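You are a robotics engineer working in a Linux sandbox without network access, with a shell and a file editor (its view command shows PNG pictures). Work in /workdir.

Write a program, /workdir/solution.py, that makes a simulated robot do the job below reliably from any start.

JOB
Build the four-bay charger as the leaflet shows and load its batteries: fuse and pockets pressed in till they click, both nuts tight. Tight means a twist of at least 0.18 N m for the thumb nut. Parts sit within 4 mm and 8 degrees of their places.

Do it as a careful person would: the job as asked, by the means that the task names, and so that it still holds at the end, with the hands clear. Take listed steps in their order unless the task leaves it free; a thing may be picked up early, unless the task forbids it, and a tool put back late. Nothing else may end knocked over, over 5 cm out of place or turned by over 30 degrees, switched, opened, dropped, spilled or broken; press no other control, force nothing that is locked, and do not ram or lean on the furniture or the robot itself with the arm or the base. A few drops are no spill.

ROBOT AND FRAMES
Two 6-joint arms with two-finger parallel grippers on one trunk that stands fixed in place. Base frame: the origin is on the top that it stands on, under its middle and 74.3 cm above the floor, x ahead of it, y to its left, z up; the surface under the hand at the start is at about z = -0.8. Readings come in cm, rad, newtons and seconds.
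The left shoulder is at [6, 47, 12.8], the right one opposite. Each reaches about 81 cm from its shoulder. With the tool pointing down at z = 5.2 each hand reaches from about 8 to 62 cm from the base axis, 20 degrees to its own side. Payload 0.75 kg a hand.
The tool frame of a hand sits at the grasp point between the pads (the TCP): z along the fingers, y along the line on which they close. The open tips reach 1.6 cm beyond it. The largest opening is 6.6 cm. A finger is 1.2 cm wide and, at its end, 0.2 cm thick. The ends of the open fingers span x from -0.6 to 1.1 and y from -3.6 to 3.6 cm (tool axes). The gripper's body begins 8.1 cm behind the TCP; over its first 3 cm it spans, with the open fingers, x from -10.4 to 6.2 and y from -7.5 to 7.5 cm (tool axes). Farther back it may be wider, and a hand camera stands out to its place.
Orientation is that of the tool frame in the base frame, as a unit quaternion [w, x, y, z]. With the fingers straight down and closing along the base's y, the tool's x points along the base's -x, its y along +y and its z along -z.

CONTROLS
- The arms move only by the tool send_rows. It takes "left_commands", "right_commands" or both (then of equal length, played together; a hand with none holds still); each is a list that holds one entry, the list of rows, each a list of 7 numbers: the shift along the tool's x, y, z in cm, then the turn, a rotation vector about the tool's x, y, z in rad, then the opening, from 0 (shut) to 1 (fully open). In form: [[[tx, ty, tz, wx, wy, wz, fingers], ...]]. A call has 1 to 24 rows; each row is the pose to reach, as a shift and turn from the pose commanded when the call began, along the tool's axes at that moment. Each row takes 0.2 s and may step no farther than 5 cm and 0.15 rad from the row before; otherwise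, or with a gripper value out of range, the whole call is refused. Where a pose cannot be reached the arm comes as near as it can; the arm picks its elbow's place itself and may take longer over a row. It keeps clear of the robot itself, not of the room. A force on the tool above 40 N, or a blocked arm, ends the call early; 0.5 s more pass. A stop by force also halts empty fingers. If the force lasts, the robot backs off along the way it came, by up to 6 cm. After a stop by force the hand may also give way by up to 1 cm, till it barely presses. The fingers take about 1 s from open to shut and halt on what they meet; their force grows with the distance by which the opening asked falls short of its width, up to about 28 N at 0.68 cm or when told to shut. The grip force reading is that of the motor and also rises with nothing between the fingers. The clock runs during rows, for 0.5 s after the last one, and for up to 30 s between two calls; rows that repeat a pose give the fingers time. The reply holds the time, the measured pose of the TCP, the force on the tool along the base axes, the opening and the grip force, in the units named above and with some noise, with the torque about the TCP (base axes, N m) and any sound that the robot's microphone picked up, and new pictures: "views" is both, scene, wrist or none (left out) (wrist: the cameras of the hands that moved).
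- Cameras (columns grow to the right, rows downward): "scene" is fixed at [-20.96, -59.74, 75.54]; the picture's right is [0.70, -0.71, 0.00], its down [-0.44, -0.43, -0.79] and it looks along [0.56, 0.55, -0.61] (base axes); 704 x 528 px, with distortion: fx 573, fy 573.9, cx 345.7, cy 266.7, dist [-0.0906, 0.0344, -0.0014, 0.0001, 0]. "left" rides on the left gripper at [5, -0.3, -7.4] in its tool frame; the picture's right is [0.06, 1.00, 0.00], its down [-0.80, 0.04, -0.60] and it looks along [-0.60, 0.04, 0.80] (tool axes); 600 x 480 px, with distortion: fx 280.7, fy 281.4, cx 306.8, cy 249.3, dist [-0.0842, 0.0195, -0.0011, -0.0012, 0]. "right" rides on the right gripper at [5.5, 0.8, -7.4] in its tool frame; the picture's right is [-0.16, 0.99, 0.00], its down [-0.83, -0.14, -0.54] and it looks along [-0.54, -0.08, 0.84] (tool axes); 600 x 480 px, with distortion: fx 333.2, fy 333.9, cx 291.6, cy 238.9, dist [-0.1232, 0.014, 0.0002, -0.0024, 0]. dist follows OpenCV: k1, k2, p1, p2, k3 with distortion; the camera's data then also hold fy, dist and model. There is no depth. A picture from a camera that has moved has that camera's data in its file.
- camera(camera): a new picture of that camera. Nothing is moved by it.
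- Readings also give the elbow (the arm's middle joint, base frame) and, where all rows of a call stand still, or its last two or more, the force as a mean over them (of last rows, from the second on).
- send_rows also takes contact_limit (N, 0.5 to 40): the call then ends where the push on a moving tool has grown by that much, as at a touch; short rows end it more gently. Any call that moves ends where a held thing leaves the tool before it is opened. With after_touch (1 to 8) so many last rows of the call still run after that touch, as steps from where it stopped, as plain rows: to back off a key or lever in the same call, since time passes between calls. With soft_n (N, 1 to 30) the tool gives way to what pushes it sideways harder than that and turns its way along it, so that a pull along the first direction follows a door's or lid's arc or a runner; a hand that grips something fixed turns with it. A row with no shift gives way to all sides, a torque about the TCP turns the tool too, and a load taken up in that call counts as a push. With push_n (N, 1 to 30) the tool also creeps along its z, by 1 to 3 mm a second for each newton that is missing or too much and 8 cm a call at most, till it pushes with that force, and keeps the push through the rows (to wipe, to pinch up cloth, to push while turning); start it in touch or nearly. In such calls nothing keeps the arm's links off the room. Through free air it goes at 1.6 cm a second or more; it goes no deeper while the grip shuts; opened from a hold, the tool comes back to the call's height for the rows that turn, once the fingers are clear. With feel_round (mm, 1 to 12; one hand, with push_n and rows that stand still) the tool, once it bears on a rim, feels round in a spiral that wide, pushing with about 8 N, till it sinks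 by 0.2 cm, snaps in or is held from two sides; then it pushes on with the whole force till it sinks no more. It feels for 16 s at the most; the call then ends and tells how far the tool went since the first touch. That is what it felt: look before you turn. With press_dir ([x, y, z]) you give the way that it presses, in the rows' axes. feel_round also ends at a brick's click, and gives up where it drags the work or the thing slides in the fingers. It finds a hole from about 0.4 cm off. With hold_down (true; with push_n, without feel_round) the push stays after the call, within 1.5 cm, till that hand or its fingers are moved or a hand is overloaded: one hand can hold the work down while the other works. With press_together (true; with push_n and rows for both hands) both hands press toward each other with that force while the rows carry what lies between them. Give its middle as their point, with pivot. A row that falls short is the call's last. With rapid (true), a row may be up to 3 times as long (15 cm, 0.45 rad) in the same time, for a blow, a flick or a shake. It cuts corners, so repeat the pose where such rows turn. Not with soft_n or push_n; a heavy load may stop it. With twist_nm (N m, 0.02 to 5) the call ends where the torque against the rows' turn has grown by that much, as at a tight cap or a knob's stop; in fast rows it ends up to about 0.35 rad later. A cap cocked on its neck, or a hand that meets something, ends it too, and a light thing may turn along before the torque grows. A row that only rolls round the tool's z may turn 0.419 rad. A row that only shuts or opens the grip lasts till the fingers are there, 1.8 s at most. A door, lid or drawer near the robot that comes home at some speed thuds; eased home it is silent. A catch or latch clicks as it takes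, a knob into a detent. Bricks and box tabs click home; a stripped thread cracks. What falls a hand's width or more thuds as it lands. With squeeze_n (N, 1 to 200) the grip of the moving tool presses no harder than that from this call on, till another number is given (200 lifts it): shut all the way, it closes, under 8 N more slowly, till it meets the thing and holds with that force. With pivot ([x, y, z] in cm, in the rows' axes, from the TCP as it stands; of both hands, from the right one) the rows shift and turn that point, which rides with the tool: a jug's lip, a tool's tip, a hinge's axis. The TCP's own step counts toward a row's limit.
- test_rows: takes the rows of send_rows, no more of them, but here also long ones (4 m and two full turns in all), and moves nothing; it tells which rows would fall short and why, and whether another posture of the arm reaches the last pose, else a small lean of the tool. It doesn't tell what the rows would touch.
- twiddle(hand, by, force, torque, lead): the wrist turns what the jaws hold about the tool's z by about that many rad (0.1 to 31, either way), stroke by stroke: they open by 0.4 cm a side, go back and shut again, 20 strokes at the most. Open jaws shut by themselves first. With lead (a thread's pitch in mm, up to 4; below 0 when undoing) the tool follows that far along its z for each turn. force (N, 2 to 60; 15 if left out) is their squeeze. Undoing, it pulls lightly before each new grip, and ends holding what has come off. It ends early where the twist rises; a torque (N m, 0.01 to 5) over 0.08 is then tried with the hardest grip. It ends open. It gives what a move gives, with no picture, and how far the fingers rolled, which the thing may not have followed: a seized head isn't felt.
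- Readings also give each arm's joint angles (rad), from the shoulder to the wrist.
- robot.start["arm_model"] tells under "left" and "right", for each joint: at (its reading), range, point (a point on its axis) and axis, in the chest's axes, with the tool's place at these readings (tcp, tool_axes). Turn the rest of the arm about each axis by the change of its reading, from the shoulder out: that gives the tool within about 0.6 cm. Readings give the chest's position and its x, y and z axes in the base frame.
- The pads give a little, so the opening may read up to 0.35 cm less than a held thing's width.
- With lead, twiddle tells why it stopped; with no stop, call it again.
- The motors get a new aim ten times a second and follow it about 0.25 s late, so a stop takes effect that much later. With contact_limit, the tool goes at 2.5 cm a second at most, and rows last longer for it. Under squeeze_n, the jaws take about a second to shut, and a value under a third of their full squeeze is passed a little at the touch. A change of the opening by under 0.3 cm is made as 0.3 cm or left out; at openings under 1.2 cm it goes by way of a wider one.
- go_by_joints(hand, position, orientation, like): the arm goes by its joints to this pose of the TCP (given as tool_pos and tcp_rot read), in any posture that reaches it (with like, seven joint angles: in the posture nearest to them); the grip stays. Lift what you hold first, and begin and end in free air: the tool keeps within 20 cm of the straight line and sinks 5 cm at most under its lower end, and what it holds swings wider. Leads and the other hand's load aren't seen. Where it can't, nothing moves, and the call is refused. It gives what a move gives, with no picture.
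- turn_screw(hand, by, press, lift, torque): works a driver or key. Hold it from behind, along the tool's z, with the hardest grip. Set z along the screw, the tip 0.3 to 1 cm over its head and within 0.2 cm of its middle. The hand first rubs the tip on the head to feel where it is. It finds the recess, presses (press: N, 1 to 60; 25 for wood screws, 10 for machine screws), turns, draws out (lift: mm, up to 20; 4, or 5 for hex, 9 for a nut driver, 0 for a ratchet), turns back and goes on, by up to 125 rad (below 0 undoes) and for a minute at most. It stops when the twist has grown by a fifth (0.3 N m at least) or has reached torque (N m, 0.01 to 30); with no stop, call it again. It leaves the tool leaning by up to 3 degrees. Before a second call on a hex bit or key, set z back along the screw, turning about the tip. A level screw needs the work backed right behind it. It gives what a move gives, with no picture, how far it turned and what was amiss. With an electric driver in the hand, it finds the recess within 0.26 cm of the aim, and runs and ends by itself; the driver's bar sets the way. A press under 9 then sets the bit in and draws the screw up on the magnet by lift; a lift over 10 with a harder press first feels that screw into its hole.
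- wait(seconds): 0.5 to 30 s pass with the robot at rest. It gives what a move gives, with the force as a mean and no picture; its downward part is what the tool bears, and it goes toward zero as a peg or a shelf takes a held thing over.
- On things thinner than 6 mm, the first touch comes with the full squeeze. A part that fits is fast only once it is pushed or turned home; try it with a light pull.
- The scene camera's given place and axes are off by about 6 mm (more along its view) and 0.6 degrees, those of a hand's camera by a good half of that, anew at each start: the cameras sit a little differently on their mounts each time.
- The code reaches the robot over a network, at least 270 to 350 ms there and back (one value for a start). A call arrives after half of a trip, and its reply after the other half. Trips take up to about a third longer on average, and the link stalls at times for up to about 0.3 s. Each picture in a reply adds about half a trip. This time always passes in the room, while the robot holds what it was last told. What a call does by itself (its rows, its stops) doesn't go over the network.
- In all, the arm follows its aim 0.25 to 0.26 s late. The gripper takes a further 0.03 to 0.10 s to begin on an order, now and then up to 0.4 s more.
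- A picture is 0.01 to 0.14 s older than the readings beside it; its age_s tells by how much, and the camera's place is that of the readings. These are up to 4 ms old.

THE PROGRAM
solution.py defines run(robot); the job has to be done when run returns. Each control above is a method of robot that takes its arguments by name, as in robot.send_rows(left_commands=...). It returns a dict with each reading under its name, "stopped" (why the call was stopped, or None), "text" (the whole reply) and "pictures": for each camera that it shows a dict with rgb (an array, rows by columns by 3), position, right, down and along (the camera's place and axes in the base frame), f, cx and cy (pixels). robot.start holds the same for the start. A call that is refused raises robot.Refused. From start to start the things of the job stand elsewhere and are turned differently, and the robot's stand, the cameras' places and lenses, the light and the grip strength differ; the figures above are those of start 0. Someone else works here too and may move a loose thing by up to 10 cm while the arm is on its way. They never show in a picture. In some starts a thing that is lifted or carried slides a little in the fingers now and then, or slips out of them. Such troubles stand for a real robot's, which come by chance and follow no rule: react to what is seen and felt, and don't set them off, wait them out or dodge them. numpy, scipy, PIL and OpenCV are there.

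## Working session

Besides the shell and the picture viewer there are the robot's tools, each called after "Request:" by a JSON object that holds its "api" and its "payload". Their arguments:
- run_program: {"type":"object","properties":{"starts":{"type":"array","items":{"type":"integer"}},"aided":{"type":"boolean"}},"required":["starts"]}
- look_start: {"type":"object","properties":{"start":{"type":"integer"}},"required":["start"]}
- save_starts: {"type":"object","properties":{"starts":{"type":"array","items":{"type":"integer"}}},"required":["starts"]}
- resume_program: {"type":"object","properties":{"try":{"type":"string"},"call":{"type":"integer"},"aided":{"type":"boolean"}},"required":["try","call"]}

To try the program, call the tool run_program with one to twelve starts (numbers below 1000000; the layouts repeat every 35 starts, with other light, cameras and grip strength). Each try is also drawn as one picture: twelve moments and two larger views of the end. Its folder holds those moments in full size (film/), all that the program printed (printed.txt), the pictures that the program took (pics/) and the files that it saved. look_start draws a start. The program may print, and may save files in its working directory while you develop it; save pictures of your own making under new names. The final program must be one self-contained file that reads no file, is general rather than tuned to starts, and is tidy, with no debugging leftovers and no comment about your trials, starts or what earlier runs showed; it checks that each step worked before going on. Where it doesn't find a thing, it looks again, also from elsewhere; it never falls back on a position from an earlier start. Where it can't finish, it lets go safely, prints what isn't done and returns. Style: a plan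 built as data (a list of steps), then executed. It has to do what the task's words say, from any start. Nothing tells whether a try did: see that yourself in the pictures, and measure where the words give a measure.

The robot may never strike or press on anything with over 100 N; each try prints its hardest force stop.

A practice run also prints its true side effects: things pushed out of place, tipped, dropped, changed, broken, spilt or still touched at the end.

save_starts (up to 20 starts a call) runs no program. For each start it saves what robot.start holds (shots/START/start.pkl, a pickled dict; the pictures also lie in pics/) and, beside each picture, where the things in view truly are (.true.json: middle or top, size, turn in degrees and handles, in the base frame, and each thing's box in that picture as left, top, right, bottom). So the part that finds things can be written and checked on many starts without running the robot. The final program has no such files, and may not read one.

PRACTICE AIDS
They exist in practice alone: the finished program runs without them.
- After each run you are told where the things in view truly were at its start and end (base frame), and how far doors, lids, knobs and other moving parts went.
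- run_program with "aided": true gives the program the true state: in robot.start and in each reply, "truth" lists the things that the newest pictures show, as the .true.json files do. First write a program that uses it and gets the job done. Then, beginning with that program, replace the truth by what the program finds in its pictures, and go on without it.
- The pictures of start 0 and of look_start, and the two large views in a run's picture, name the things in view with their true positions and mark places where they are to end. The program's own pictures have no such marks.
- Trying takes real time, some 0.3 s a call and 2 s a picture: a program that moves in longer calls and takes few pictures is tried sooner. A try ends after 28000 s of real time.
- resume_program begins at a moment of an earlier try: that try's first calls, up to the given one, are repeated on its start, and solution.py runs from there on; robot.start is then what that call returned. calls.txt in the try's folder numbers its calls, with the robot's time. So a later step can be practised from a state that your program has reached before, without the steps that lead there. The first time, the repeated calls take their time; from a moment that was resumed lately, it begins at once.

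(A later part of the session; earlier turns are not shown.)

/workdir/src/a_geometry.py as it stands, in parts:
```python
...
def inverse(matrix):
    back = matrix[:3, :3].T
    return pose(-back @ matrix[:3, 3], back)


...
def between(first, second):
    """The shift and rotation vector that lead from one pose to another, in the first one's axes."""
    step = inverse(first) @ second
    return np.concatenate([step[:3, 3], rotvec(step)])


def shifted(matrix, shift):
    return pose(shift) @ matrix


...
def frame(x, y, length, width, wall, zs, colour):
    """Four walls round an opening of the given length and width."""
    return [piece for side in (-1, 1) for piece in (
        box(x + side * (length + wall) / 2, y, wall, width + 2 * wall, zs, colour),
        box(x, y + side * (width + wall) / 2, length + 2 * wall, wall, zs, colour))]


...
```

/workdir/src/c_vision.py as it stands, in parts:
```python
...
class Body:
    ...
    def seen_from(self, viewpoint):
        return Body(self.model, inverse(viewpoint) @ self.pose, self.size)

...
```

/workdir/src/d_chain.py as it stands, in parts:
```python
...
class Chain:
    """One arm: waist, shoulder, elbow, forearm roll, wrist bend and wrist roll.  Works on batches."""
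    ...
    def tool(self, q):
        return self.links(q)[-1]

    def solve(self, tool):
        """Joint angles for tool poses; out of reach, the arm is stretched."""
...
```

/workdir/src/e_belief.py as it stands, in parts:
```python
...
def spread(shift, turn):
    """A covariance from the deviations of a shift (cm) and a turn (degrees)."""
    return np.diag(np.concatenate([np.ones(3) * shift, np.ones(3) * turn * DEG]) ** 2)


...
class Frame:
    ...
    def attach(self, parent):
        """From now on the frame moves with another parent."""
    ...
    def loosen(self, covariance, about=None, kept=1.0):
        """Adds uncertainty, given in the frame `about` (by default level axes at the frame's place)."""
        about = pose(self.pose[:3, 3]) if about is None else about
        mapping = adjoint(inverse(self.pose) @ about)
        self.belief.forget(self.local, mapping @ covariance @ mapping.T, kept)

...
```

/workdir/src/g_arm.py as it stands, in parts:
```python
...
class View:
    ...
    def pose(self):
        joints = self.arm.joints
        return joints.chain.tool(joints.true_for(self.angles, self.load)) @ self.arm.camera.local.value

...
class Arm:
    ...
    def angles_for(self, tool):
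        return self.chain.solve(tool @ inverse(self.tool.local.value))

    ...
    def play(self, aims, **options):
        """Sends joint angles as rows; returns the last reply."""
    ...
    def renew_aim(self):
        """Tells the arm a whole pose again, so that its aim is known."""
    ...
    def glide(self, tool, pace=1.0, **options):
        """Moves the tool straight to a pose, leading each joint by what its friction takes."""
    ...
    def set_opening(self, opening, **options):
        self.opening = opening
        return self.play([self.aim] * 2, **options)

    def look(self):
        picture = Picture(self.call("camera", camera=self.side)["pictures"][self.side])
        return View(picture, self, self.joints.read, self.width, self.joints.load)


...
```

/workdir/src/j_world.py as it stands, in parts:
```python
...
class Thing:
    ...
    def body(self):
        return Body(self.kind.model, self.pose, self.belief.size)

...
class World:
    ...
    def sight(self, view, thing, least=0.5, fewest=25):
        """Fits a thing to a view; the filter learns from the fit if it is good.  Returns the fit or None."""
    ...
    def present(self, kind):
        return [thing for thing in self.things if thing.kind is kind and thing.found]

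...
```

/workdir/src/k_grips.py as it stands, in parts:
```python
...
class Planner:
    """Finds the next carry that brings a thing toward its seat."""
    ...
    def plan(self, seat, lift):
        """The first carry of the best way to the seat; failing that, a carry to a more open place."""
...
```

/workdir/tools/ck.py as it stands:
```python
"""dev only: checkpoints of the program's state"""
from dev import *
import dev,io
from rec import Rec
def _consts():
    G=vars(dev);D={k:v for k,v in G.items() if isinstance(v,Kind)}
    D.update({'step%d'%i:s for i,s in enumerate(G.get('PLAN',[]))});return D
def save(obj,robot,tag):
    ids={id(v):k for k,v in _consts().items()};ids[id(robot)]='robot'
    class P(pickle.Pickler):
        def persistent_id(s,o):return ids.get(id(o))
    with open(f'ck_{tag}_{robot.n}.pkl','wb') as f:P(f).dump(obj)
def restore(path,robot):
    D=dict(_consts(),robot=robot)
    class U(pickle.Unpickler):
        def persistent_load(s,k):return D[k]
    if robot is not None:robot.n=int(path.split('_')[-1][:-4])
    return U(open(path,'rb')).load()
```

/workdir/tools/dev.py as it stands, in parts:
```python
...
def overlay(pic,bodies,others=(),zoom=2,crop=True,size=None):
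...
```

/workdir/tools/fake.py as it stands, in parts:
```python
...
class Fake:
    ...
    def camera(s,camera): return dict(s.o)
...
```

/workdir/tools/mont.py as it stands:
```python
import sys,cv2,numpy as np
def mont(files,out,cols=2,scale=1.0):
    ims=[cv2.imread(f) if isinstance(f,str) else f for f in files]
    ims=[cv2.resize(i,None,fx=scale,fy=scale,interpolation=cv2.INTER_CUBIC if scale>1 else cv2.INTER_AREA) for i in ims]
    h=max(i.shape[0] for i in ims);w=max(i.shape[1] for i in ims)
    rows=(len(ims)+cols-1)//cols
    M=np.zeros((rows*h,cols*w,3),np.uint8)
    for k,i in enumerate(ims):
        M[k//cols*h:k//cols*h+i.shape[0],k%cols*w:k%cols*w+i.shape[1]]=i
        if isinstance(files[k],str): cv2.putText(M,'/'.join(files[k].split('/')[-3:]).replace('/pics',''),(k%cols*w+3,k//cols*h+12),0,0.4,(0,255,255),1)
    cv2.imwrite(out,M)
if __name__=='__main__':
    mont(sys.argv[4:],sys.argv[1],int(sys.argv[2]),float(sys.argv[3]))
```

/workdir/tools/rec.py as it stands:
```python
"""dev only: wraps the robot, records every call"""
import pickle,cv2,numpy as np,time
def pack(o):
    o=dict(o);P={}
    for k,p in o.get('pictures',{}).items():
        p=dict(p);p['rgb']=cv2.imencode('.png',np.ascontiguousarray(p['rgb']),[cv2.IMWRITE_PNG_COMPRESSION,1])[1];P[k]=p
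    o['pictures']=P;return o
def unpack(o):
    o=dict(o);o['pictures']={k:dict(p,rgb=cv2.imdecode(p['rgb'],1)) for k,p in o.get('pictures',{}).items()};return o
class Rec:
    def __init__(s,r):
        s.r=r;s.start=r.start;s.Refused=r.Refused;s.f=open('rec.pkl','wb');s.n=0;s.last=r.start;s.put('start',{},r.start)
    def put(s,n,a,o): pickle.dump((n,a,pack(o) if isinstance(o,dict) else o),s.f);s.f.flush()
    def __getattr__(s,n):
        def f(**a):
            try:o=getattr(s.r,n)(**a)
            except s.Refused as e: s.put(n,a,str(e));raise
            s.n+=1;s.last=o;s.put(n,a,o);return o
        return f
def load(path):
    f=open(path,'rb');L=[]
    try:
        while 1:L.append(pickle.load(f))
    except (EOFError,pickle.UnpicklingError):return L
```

```bash
cd /workdir && cat > tmp/q.py <<'E'
import sys;sys.path.insert(0,'/workdir/tools')
from dev import *
L=pickle.load(open('/workdir/runs/008_start2/log.pkl','rb'));st=L[0]
ch={k:Chain(st['arm_model'][k],np.array(st['chest position'])) for k in('left','right')}
i0=[i for i,o in enumerate(L) if o.get('tag')=='wait'][32]
for o in L[i0-1:i0+39]:
    k,p,R=o['cmd'];q=np.array(o[k+'_joint angles'])[Chain.MOVING]*ch[k].signs;qa=ch[k].solve(pose(p,R))
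    if o['tag']!='off':print(o['tag'],o['time'],((qa-q)*1e3).round().astype(int),(np.array(o[k+'_tool_pos'])-p)@rot(Z*q[0])*10,np.array(o[k+'_ft_force'])@rot(Z*q[0]))
E
python tmp/q.py
```

```text
go 286.7 [ -1  -3 -20  -2   2   3] [-3.86  0.47 -7.7 ] [-8.   -0.23 -3.3 ]
wait 288.0 [ -1  -3 -20  -2   2   3] [-3.86  0.47 -7.7 ] [-8.22 -0.46 -2.5 ]
wait 289.3 [ -1  -3 -20  -2   2   3] [-3.86  0.47 -7.7 ] [-7.69 -0.18 -2.2 ]
wait 290.7 [ -1  -3 -20  -2   2   3] [-3.86  0.47 -7.7 ] [-8.6   0.47 -2.8 ]
wait 292.0 [ -1  -3 -20  -2   2   3] [-3.86  0.47 -7.7 ] [-8.94 -0.39 -2.5 ]
wait 293.3 [ -1  -3 -20  -2   2   3] [-3.86  0.47 -7.7 ] [-7.34  0.   -1.9 ]
wait 294.6 [ -1  -3 -20  -2   2   3] [-3.86  0.47 -7.7 ] [-8.1   0.17 -2.2 ]
wait 295.9 [ -1  -3 -20  -2   2   3] [-3.86  0.47 -7.7 ] [-8.98 -0.52 -2.1 ]
wait 297.2 [ -1  -3 -20  -2   2   3] [-3.86  0.47 -7.7 ] [-8.58 -0.65 -2.4 ]
ramp 300.3 [-1 -5  1  0  2  0] [ 0.8   0.42 -2.1 ] [0.17 0.54 2.7 ]
ramp 303.5 [  2  -3 -18   3   0  -6] [-3.81 -1.56 -6.8 ] [-6.51 -0.94 -0.6 ]
ramp 306.5 [ -3 -35 -16  -2  -4  -4] [ -3.74   1.55 -21.2 ] [ 1.48 -0.24 -1.9 ]
ramp 309.6 [  4  -7 -14  -5   0  -2] [-3.2  -1.01 -7.5 ] [-7.6  -0.18 -2.4 ]
ramp 312.8 [  2 -35 -16   2   2  -2] [ -2.38  -1.71 -20.6 ] [ 0.03  0.58 -3.7 ]
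dither 317.6 [  1 -19  -9   0   0   0] [ -1.43  -0.3  -11.7 ] [ 0.24 -0.67 -0.4 ]
dither 322.4 [ -1 -23  -9   2   3   0] [ -0.89  -0.02 -12.8 ] [3.35 0.51 0.2 ]
dither 327.3 [  2 -21  -9  -3  -4   1] [ -2.13  -0.67 -12.1 ] [-0.35 -0.19 -1.1 ]
dither 332.1 [ -1 -16  -7   0  -2  -2] [-1.53  0.33 -9.9 ] [-0.03 -0.58  0.6 ]
dither 336.9 [  1 -19 -11   0   2   1] [ -1.43  -0.07 -12.  ] [ 0.35  0.41 -1.8 ]
down 337.9 [  1 -19  -8   0  -1   1] [ -1.48   0.01 -11.  ] [ 3.19 -0.92  1.3 ]
down 339.0 [  1 -18  -5   0  -3   1] [ -1.12  -0.02 -10.  ] [ 4.65 -0.04  1.9 ]
down 340.0 [  1 -18  -2   0  -2   1] [-0.4 -0.1 -8.8] [ 5.19 -0.21  2.8 ]
down 341.0 [  1 -18  -1   0  -2   1] [-0.45 -0.01 -8.8 ] [ 5.64 -0.42  2.1 ]
down 342.0 [  1 -18   1   0  -2   1] [-0.22 -0.23 -8.4 ] [5.72 0.29 1.7 ]
down 343.1 [  1 -17  -2   0  -2   1] [-0.27 -0.14 -8.5 ] [4.68 0.99 1.8 ]
down 344.1 [  1 -17  -3   0  -3   1] [-0.54 -0.06 -8.5 ] [5.9  0.39 2.4 ]
down 345.1 [  1 -17  -4   0  -1   1] [-0.67 -0.01 -8.9 ] [ 6.18 -0.37  2.4 ]
down 346.1 [ -1 -16  -1   0  -2   1] [-0.49  0.08 -8.1 ] [ 3.41 -0.7   1.6 ]
down 347.1 [ -1 -16   1   0  -2   1] [-0.27  0.08 -7.5 ] [ 5.24 -0.31  2.5 ]
down 348.2 [ -1 -16  -3   0  -3   1] [-0.98 -0.06 -8.1 ] [5.26 0.72 2.3 ]
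down 349.2 [ -1 -15  -1   0  -3   1] [-0.22 -0.   -7.3 ] [4.6  0.49 1.2 ]
down 350.3 [ -1 -15  -5   0  -1   1] [-0.81  0.03 -8.3 ] [ 6.09 -0.2   2.7 ]
down 351.3 [ -1 -14  -2   0  -1   1] [-0.49  0.08 -7.3 ] [ 3.23 -0.34  1.7 ]
down 352.3 [ -1 -14   0   0  -4   1] [-0.4   0.13 -6.3 ] [ 3.24 -1.01  2.4 ]
down 353.3 [ -1 -14  -3   0  -1   1] [-0.81  0.03 -6.9 ] [4.83 0.04 1.2 ]
```

```bash
cd /workdir && cat > tools/x.py <<'E'
"""dev only: experiment helpers"""
from ck import *
class Ex:
    def __init__(s,robot,path):
        s.robot=Rec(robot);s.L=restore('/workdir/runs/'+path,s.robot);s.W=s.L.world;s.rig=s.L.rig;s.B=s.rig.belief;s.ims=[]
    def see(s,a,*ts,keep=True):
        v=a.look();o='  see'
        for t in ts:
            r0=t.frame.local.value;r=s.W.sight(v,t,.4)
            o+=' %s %s %s'%(t.kind.name,r and (round(r.match,2),r.points,round(r.strain,1)),f(between(r0,t.frame.local.value)))
        print(o)
        if keep:s.ims.append(overlay(v.picture,[t.body.seen_from(a.camera.pose) for t in ts],v.fingers,1,False))
    def gl(s,a,T,pace=1.,quiet=False,**k):
        o=a.glide(T,pace,**k)
        if not quiet:print('  glide',f(between(T,a.tool.pose)),a.force,o['stopped'] or '',extra(o))
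    def pick(s,t,m,up=3):
        a=m.arm;a.opening=min(m.width+2,6.6);s.L.go(a,a.angles_for(t.pose@m.grip@pose(-5*Z)));s.see(a,t)
        s.gl(a,t.pose@m.grip@pose(-2.5*Z),quiet=1);s.gl(a,t.pose@m.grip,.5)
        o=a.set_opening(0);print('shut',a.width,round(m.width,2),extra(o))
        t.frame.attach(a.tool);a.held=t;t.frame.loosen(spread(.15,3),a.tool.pose@pose(PINCH))
        s.gl(a,shifted(a.tool.pose,up*Z),.5,quiet=1);s.see(a,t)
    def done(s):mont(s.ims,'/workdir/tmp/a.png',4,.7)
def f(d):return np.r_[d[:3]*10,d[3:]/DEG].round(1)
def extra(o):return ' / '.join(l for l in o['text'].split('\n') if not l.startswith(('left_','right_','chest','time','left joints','right joints')))
E
cat > solution.py <<'E'
import os;os.environ['OMP_NUM_THREADS']='1'
import sys;sys.path.insert(0,'/workdir/tools')
from x import *
def run(robot):
    E=Ex(robot,'011_start16/ck_survey_93.pkl');W=E.W;B=E.B
    t=min(W.present(CARD),key=lambda t:t.pose[1,3]);local=pose(np.array([*CARD_SEATS[1],PLATE])*B.size)
    m=Planner(W,t).plan(W.chassis.pose@local,3);a=m.arm;local=inverse(W.chassis.pose)@m.target
    E.pick(t,m)
    goal=lambda h,dx=0,dy=0:shifted(W.chassis.pose@local,(dx,dy,h))@inverse(t.frame.local.value)
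    part=lambda:f(between(W.chassis.pose@local,t.pose))
    E.L.go(a,a.angles_for(goal(3.5)));E.see(a,t,W.chassis)
    for i,(dx,dy) in enumerate([(0,0),(.25,0),(0,.25),(-.2,-.2),(0,0),(.25,0),(0,.25),(-.2,-.2)]):
        print('trial',dx,dy)
        for h in (2.4,1.5):a.glide(goal(h,dx,dy),.3);print('   ',part())
        a.glide(goal(.3,dx,dy),.3);print('   ',part(),a.force)
        t0=E.robot.last['time']
        if i<4:o=a.play([a.aim]*3,push_n=8,feel_round=4,press_dir=(-a.tool.pose[2,:3]).tolist())
        else:
            T=shifted(a.chain.tool(a.aim),-.3*Z);k=np.arange(23);r=.45*np.sin(math.pi*(k+1)/24)
            o=a.play(list(a.chain.solve(np.array([shifted(T,(r[j]*math.cos(1.25*j),r[j]*math.sin(1.25*j),0)) for j in k]+[T]))))
        print('  feel',part(),a.force,round(o['time']-t0,1),o['stopped'],extra(o))
        W.chassis.frame.loosen(spread((.1,.1,0),(0,0,.5)));t.frame.loosen(spread(.05,1),a.tool.pose@pose(PINCH));E.see(a,t,W.chassis)
        E.gl(a,shifted(a.tool.pose,4.5*Z),1)
        if not a.aim_known:a.renew_aim()
    E.done()
E
```

```text
(no output)
```

Request:
{"api": "resume_program", "payload": {"try": "011_start16", "call": 93}}

```text
start 16: the program ran to its end; ended at 384 s after 64 calls; force stops 0; side effects: gang card3 is still touched; picture: runs/013_start16/film.png
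truly, at the start (base frame, cm): charger chassis middle [31.4, 1.1, 3.4], turned -95.0 degrees; power supply middle [13.4, -22.6, 1.3], turned 176.0 degrees; circuit card middle [46.4, -5.3, 2.2], turned 98.0 degrees; circuit card middle [46.4, -8.6, 2.2], turned 90.0 degrees; circuit card middle [47.2, -10.7, 2.2], turned 95.0 degrees; circuit card middle [47.5, -14.4, 2.2], turned 95.0 degrees; cooling fan middle [29.8, -33.9, 1.6], turned 114.0 degrees; capacitor middle [11.9, -14.1, 1.4], turned 17.0 degrees; charger cover middle [46.2, 27.6, 3.5], turned -89.0 degrees; training pack middle [36.0, -29.1, 4.0], turned 98.0 degrees; training pack middle [40.8, -28.5, 4.0], turned 98.0 degrees; training pack middle [45.5, -27.8, 4.0], turned 98.0 degrees; training pack middle [50.2, -27.2, 4.0], turned 98.0 degrees; fuse middle [27.1, -17.4, 0.0], turned -165.0 degrees; thumb nut middle [45.6, 6.8, 0.4], turned 158.0 degrees; thumb nut middle [29.3, -29.3, 0.4], turned 137.0 degrees
truly, at the end (base frame, cm): charger chassis middle [31.1, 0.7, 3.4], turned -93.0 degrees; power supply middle [13.4, -22.6, 1.3], turned 176.0 degrees; circuit card middle [46.6, -5.4, 2.2], turned 95.0 degrees; circuit card middle [46.5, -8.7, 2.2], turned 87.0 degrees; circuit card middle [47.2, -10.9, 2.2], turned 91.0 degrees; circuit card middle [27.5, 3.6, 6.5], turned 87.0 degrees; cooling fan middle [29.8, -33.9, 1.6], turned 114.0 degrees; capacitor middle [11.9, -14.1, 1.4], turned 17.0 degrees; charger cover middle [46.2, 27.6, 3.5], turned -89.0 degrees; training pack middle [36.0, -29.1, 4.0], turned 98.0 degrees; training pack middle [40.8, -28.5, 4.0], turned 98.0 degrees; training pack middle [45.5, -27.8, 4.0], turned 98.0 degrees; training pack middle [50.2, -27.2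, 4.0], turned 98.0 degrees; fuse middle [27.1, -17.4, 0.0], turned -165.0 degrees; thumb nut middle [45.6, 6.8, 0.4], turned 158.0 degrees; thumb nut middle [29.3, -29.3, 0.4], turned 137.0 degrees
.3  0.8 -0.8 -1.  -1.6 -0.8] [2.2 5.8 5. ] 7.5 stopped in row 3 (right hand): it sank and bears again, or is held from two sides; the commanded pose is now the measured one the right tool went since the first touch: [-0.34, -0.51, -1.01] / stopped in row 3 (right hand): it sank and bears again, or is held from two sides; the commanded pose is now the measured one
  see card (0.6, 403, 1.4) [ 0.3  0.5  0.4  0.1 -0.5  1.4] chassis (0.6, 591, 1.2) [-0.  -0.3  0.   0.   0.   0.1]
  glide [-1.5  2.1  9.5 -0.9 -0.3 -0. ] [ 0.1  0.9 -4.9]  
trial -0.2 -0.2
    [-1.1  2.8 27.9 -0.1 -0.6  0.2]
    [-2.   1.8 13.8 -0.1 -0.2 -0.1]
    [-1.   1.6  0.5 -0.1 -0.3 -0.1] [-2.2 -2.7  1.1]
  feel [-2.4  1.9 -1.8 -0.7 -1.2  1.2] [-1.8 -1.6 10.8] 17.6 None the right tool went since the first touch: [-0.16, -0.3, -0.09]
  see card (0.56, 402, 1.1) [ 0.1  0.4  0.5  1.1 -0.2 -0.4] chassis (0.61, 586, 1.8) [ 1.7 -0.6  0.   0.   0.   0.6]
  glide [-4.3  5.1 21.7 -2.6 -1.2 -0.3] [ 0.1 -2.  -3.2]  
trial 0 0
    [ 1.7 -1.3 27.8 -0.2 -0.4 -0. ]
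    [ 2.5  0.2 17.8 -0.2 -0.7  0.1]
    [ 3.1  0.1  9.  -0.2 -0.8  0. ] [ 1.8  5.6 12.8]
  feel [ 4.9 -1.   7.9 -0.7 -1.1  0.2] [-0.5 -1.1 10.2] 5.6 None 
  see card (0.6, 422, 0.9) [-0.3  0.1  0.3  0.5  0.6  0.7] chassis (0.63, 585, 2.1) [ 1.6 -0.8  0.   0.   0.   0.7]
  glide [ 1.1  1.1  4.5 -0.2 -0.2  0. ] [ 0.8  2.5 -2.7]  
trial 0.25 0
    [ 1.2 -3.  23.6  0.  -0.3  0. ]
    [ 0.  -2.8 15.4 -0.2 -0.2  0.1]
    [ 2.7 -2.6  8.7 -0.2 -0.7 -0. ] [ 1.5  3.5 12.3]
  feel [ 2.5 -2.9  8.3 -0.3 -0.9  0.3] [-1.7 -5.7 10. ] 5.6 None 
  see card (0.55, 467, 0.9) [-0.2 -0.4  0.3 -0.7  0.5 -0.2] chassis (0.64, 565, 0.6) [ 0.5  0.1 -0.  -0.  -0.  -0.1]
  glide [-1.4  1.   6.6 -0.4 -0.3  0.2] [-0.2  1.1 -3.1]  
trial 0 0.25
    [ 3.8 -0.9 28.1 -0.3 -0.3 -0. ]
    [ 3.3  0.9 15.4  0.  -0.4  0. ]
    [ 4.8 -0.7  9.1 -0.  -0.6  0.1] [ 0.8  3.5 12.6]
  feel [ 6.7 -2.3  8.3 -0.5 -1.2 -0.1] [-1.3  0.8 10.9] 5.6 None 
  see card (0.59, 428, 0.7) [ 0.3  0.2  0.3  0.4 -0.7  0.2] chassis (0.63, 573, 0.7) [ 0.1  0.1 -0.  -0.  -0.  -0. ]
  glide [-1.2  1.   5.3 -0.6 -0.4  0. ] [ 0.3  0.5 -3.4]  
trial -0.2 -0.2
    [-1.1  0.7 24.9 -0.2 -0.4 -0.1]
    [-0.7  1.6 18.5 -0.3 -0.6 -0. ]
    [ 0.   1.6  3.2 -0.3 -0.4  0.1] [1.1 1.7 2.9]
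  feel [-0.3  1.3 -1.1 -0.4 -0.5 -0.1] [0.7 0.9 3.5] 5.6 None 
  see card (0.61, 367, 0.6) [-0.   0.4  0.1  0.7  0.  -0.1] chassis (0.62, 567, 0.8) [-0.1 -0.4  0.  -0.  -0.  -0. ]
  glide [-1.1  1.8  4.8 -0.5 -0.4  0.2] [ 0.4  2.  -3.5]
```

```bash
cd /workdir && head -42 runs/013_start16/printed.txt
```

```text
  see card (0.46, 258, 1.8) [-2.8  2.1 -0.3  0.  -0.3 -5.3]
  glide [-0.2 -0.3  0.   0.1  0.2 -0.1] [0.9 2.4 2.7]  
shut 0.73 0.83 
  see card (0.64, 424, 0.9) [ 1.2  1.2 -0.1 -0.6 -0.3  0.7]
  see card (0.6, 407, 1.3) [-0.1  0.  -0.   0.1  0.1 -0.2] chassis (0.67, 553, 3.1) [0.2 0.1 0.  0.  0.  0. ]
trial 0 0
    [ 1.1 -0.9 23.7 -0.1 -0.3 -0.3]
    [ 0.9 -0.7 15.7 -0.  -0.1 -0. ]
    [ 0.8  0.   7.1 -0.1 -0.   0.3] [0.5 1.9 9.2]
  feel [ 0.1  1.2 -0.9 -0.3  0.   0.2] [2.  6.5 6.3] 4.5 stopped in row 3 (right hand): it sank and bears again, or is held from two sides; the commanded pose is now the measured one the right tool went since the first touch: [-0.14, -0.04, -0.87] / stopped in row 3 (right hand): it sank and bears again, or is held from two sides; the commanded pose is now the measured one
  see card (0.55, 369, 1.0) [-0.   0.6 -0.1  0.9  0.4 -0.8] chassis (0.63, 569, 0.9) [ 0.6 -0.4  0.   0.   0.   0.1]
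  glide [-1.8  0.8  8.7 -0.8 -0.3  0.2] [ 0.7  0.7 -3.6]  
trial 0.25 0
    [ 0.9 -2.  21.3  0.2  0.3  0.1]
    [ 0.9 -3.  17.2 -0.2 -0.   0.1]
    [ 1.8 -4.2  9.5 -0.3 -0.8 -0.3] [ 1.3  4.9 12.1]
  feel [ 0.1 -0.4  5.4 -0.2 -0.5  2.9] [-5.4 -7.1 14.5] 17.1 None the right tool went since the first touch: [-0.37, -0.16, -0.37]
  see card (0.58, 387, 3.6) [-0.2 -2.3  0.9 -4.4  0.  -1.3] chassis (0.63, 579, 0.7) [ 0.5 -0.3  0.   0.   0.   0.3]
  glide [ 3.9  4.3 20.1 -1.3 -0.8 -0.8] [-0.7 -1.3 -3.4]  
trial 0 0.25
    [ 1.6 -0.2 27.2 -0.2 -0.3  0.2]
    [ 3.  -0.1 13.5  0.  -0.1 -0.1]
    [ 4.6 -1.7  9.4 -0.1 -0.6  0.1] [ 2.1  4.6 14.1]
  feel [ 0.3  0.8 -0.8 -1.  -1.6 -0.8] [2.2 5.8 5. ] 7.5 stopped in row 3 (right hand): it sank and bears again, or is held from two sides; the commanded pose is now the measured one the right tool went since the first touch: [-0.34, -0.51, -1.01] / stopped in row 3 (right hand): it sank and bears again, or is held from two sides; the commanded pose is now the measured one
  see card (0.6, 403, 1.4) [ 0.3  0.5  0.4  0.1 -0.5  1.4] chassis (0.6, 591, 1.2) [-0.  -0.3  0.   0.   0.   0.1]
  glide [-1.5  2.1  9.5 -0.9 -0.3 -0. ] [ 0.1  0.9 -4.9]  
trial -0.2 -0.2
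    [-1.1  2.8 27.9 -0.1 -0.6  0.2]
    [-2.   1.8 13.8 -0.1 -0.2 -0.1]
    [-1.   1.6  0.5 -0.1 -0.3 -0.1] [-2.2 -2.7  1.1]
  feel [-2.4  1.9 -1.8 -0.7 -1.2  1.2] [-1.8 -1.6 10.8] 17.6 None the right tool went since the first touch: [-0.16, -0.3, -0.09]
  see card (0.56, 402, 1.1) [ 0.1  0.4  0.5  1.1 -0.2 -0.4] chassis (0.61, 586, 1.8) [ 1.7 -0.6  0.   0.   0.   0.6]
  glide [-4.3  5.1 21.7 -2.6 -1.2 -0.3] [ 0.1 -2.  -3.2]  
trial 0 0
    [ 1.7 -1.3 27.8 -0.2 -0.4 -0. ]
    [ 2.5  0.2 17.8 -0.2 -0.7  0.1]
    [ 3.1  0.1  9.  -0.2 -0.8  0. ] [ 1.8  5.6 12.8]
  feel [ 4.9 -1.   7.9 -0.7 -1.1  0.2] [-0.5 -1.1 10.2] 5.6 None 
  see card (0.6, 422, 0.9) [-0.3  0.1  0.3  0.5  0.6  0.7] chassis (0.63, 585, 2.1) [ 1.6 -0.8  0.   0.   0.   0.7]
  glide [ 1.1  1.1  4.5 -0.2 -0.2  0. ] [ 0.8  2.5 -2.7]  
trial 0.25 0
    [ 1.2 -3.  23.6  0.  -0.3  0. ]
```

```bash
cd /workdir && wc -l src/*.py tools/*.py && ls runs | tail -20
```

```text
   205 src/a_geometry.py
   150 src/b_models.py
   252 src/c_vision.py
    84 src/d_chain.py
   142 src/e_belief.py
    79 src/f_clutter.py
   263 src/g_arm.py
    76 src/h_views.py
   222 src/i_detect.py
   158 src/j_world.py
   139 src/k_grips.py
    57 src/l_survey.py
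    43 tools/calib.py
    18 tools/ck.py
    52 tools/dev.py
    67 tools/ex.py
    21 tools/fake.py
     8 tools/kin_data.py
    36 tools/kin_fit.py
    39 tools/m_chassis.py
    25 tools/m_crop.py
    33 tools/m_finger.py
    23 tools/m_ortho.py
    75 tools/m_parts.py
    27 tools/m_rack.py
    13 tools/mont.py
    24 tools/rec.py
    23 tools/sv.py
    14 tools/t_cal.py
    22 tools/t_col.py
    21 tools/t_det.py
    23 tools/t_plan.py
    13 tools/t_servo.py
    20 tools/t_ter.py
    10 tools/t_top.py
    18 tools/t_wall.py
    24 tools/x.py
  2519 total
008_start2
008_start4
009_start0
009_start1
009_start2
009_start3
010_start10
010_start11
010_start4
010_start5
010_start6
010_start7
010_start8
010_start9
011_start12
011_start13
011_start16
011_start18
012_start16
013_start16
```

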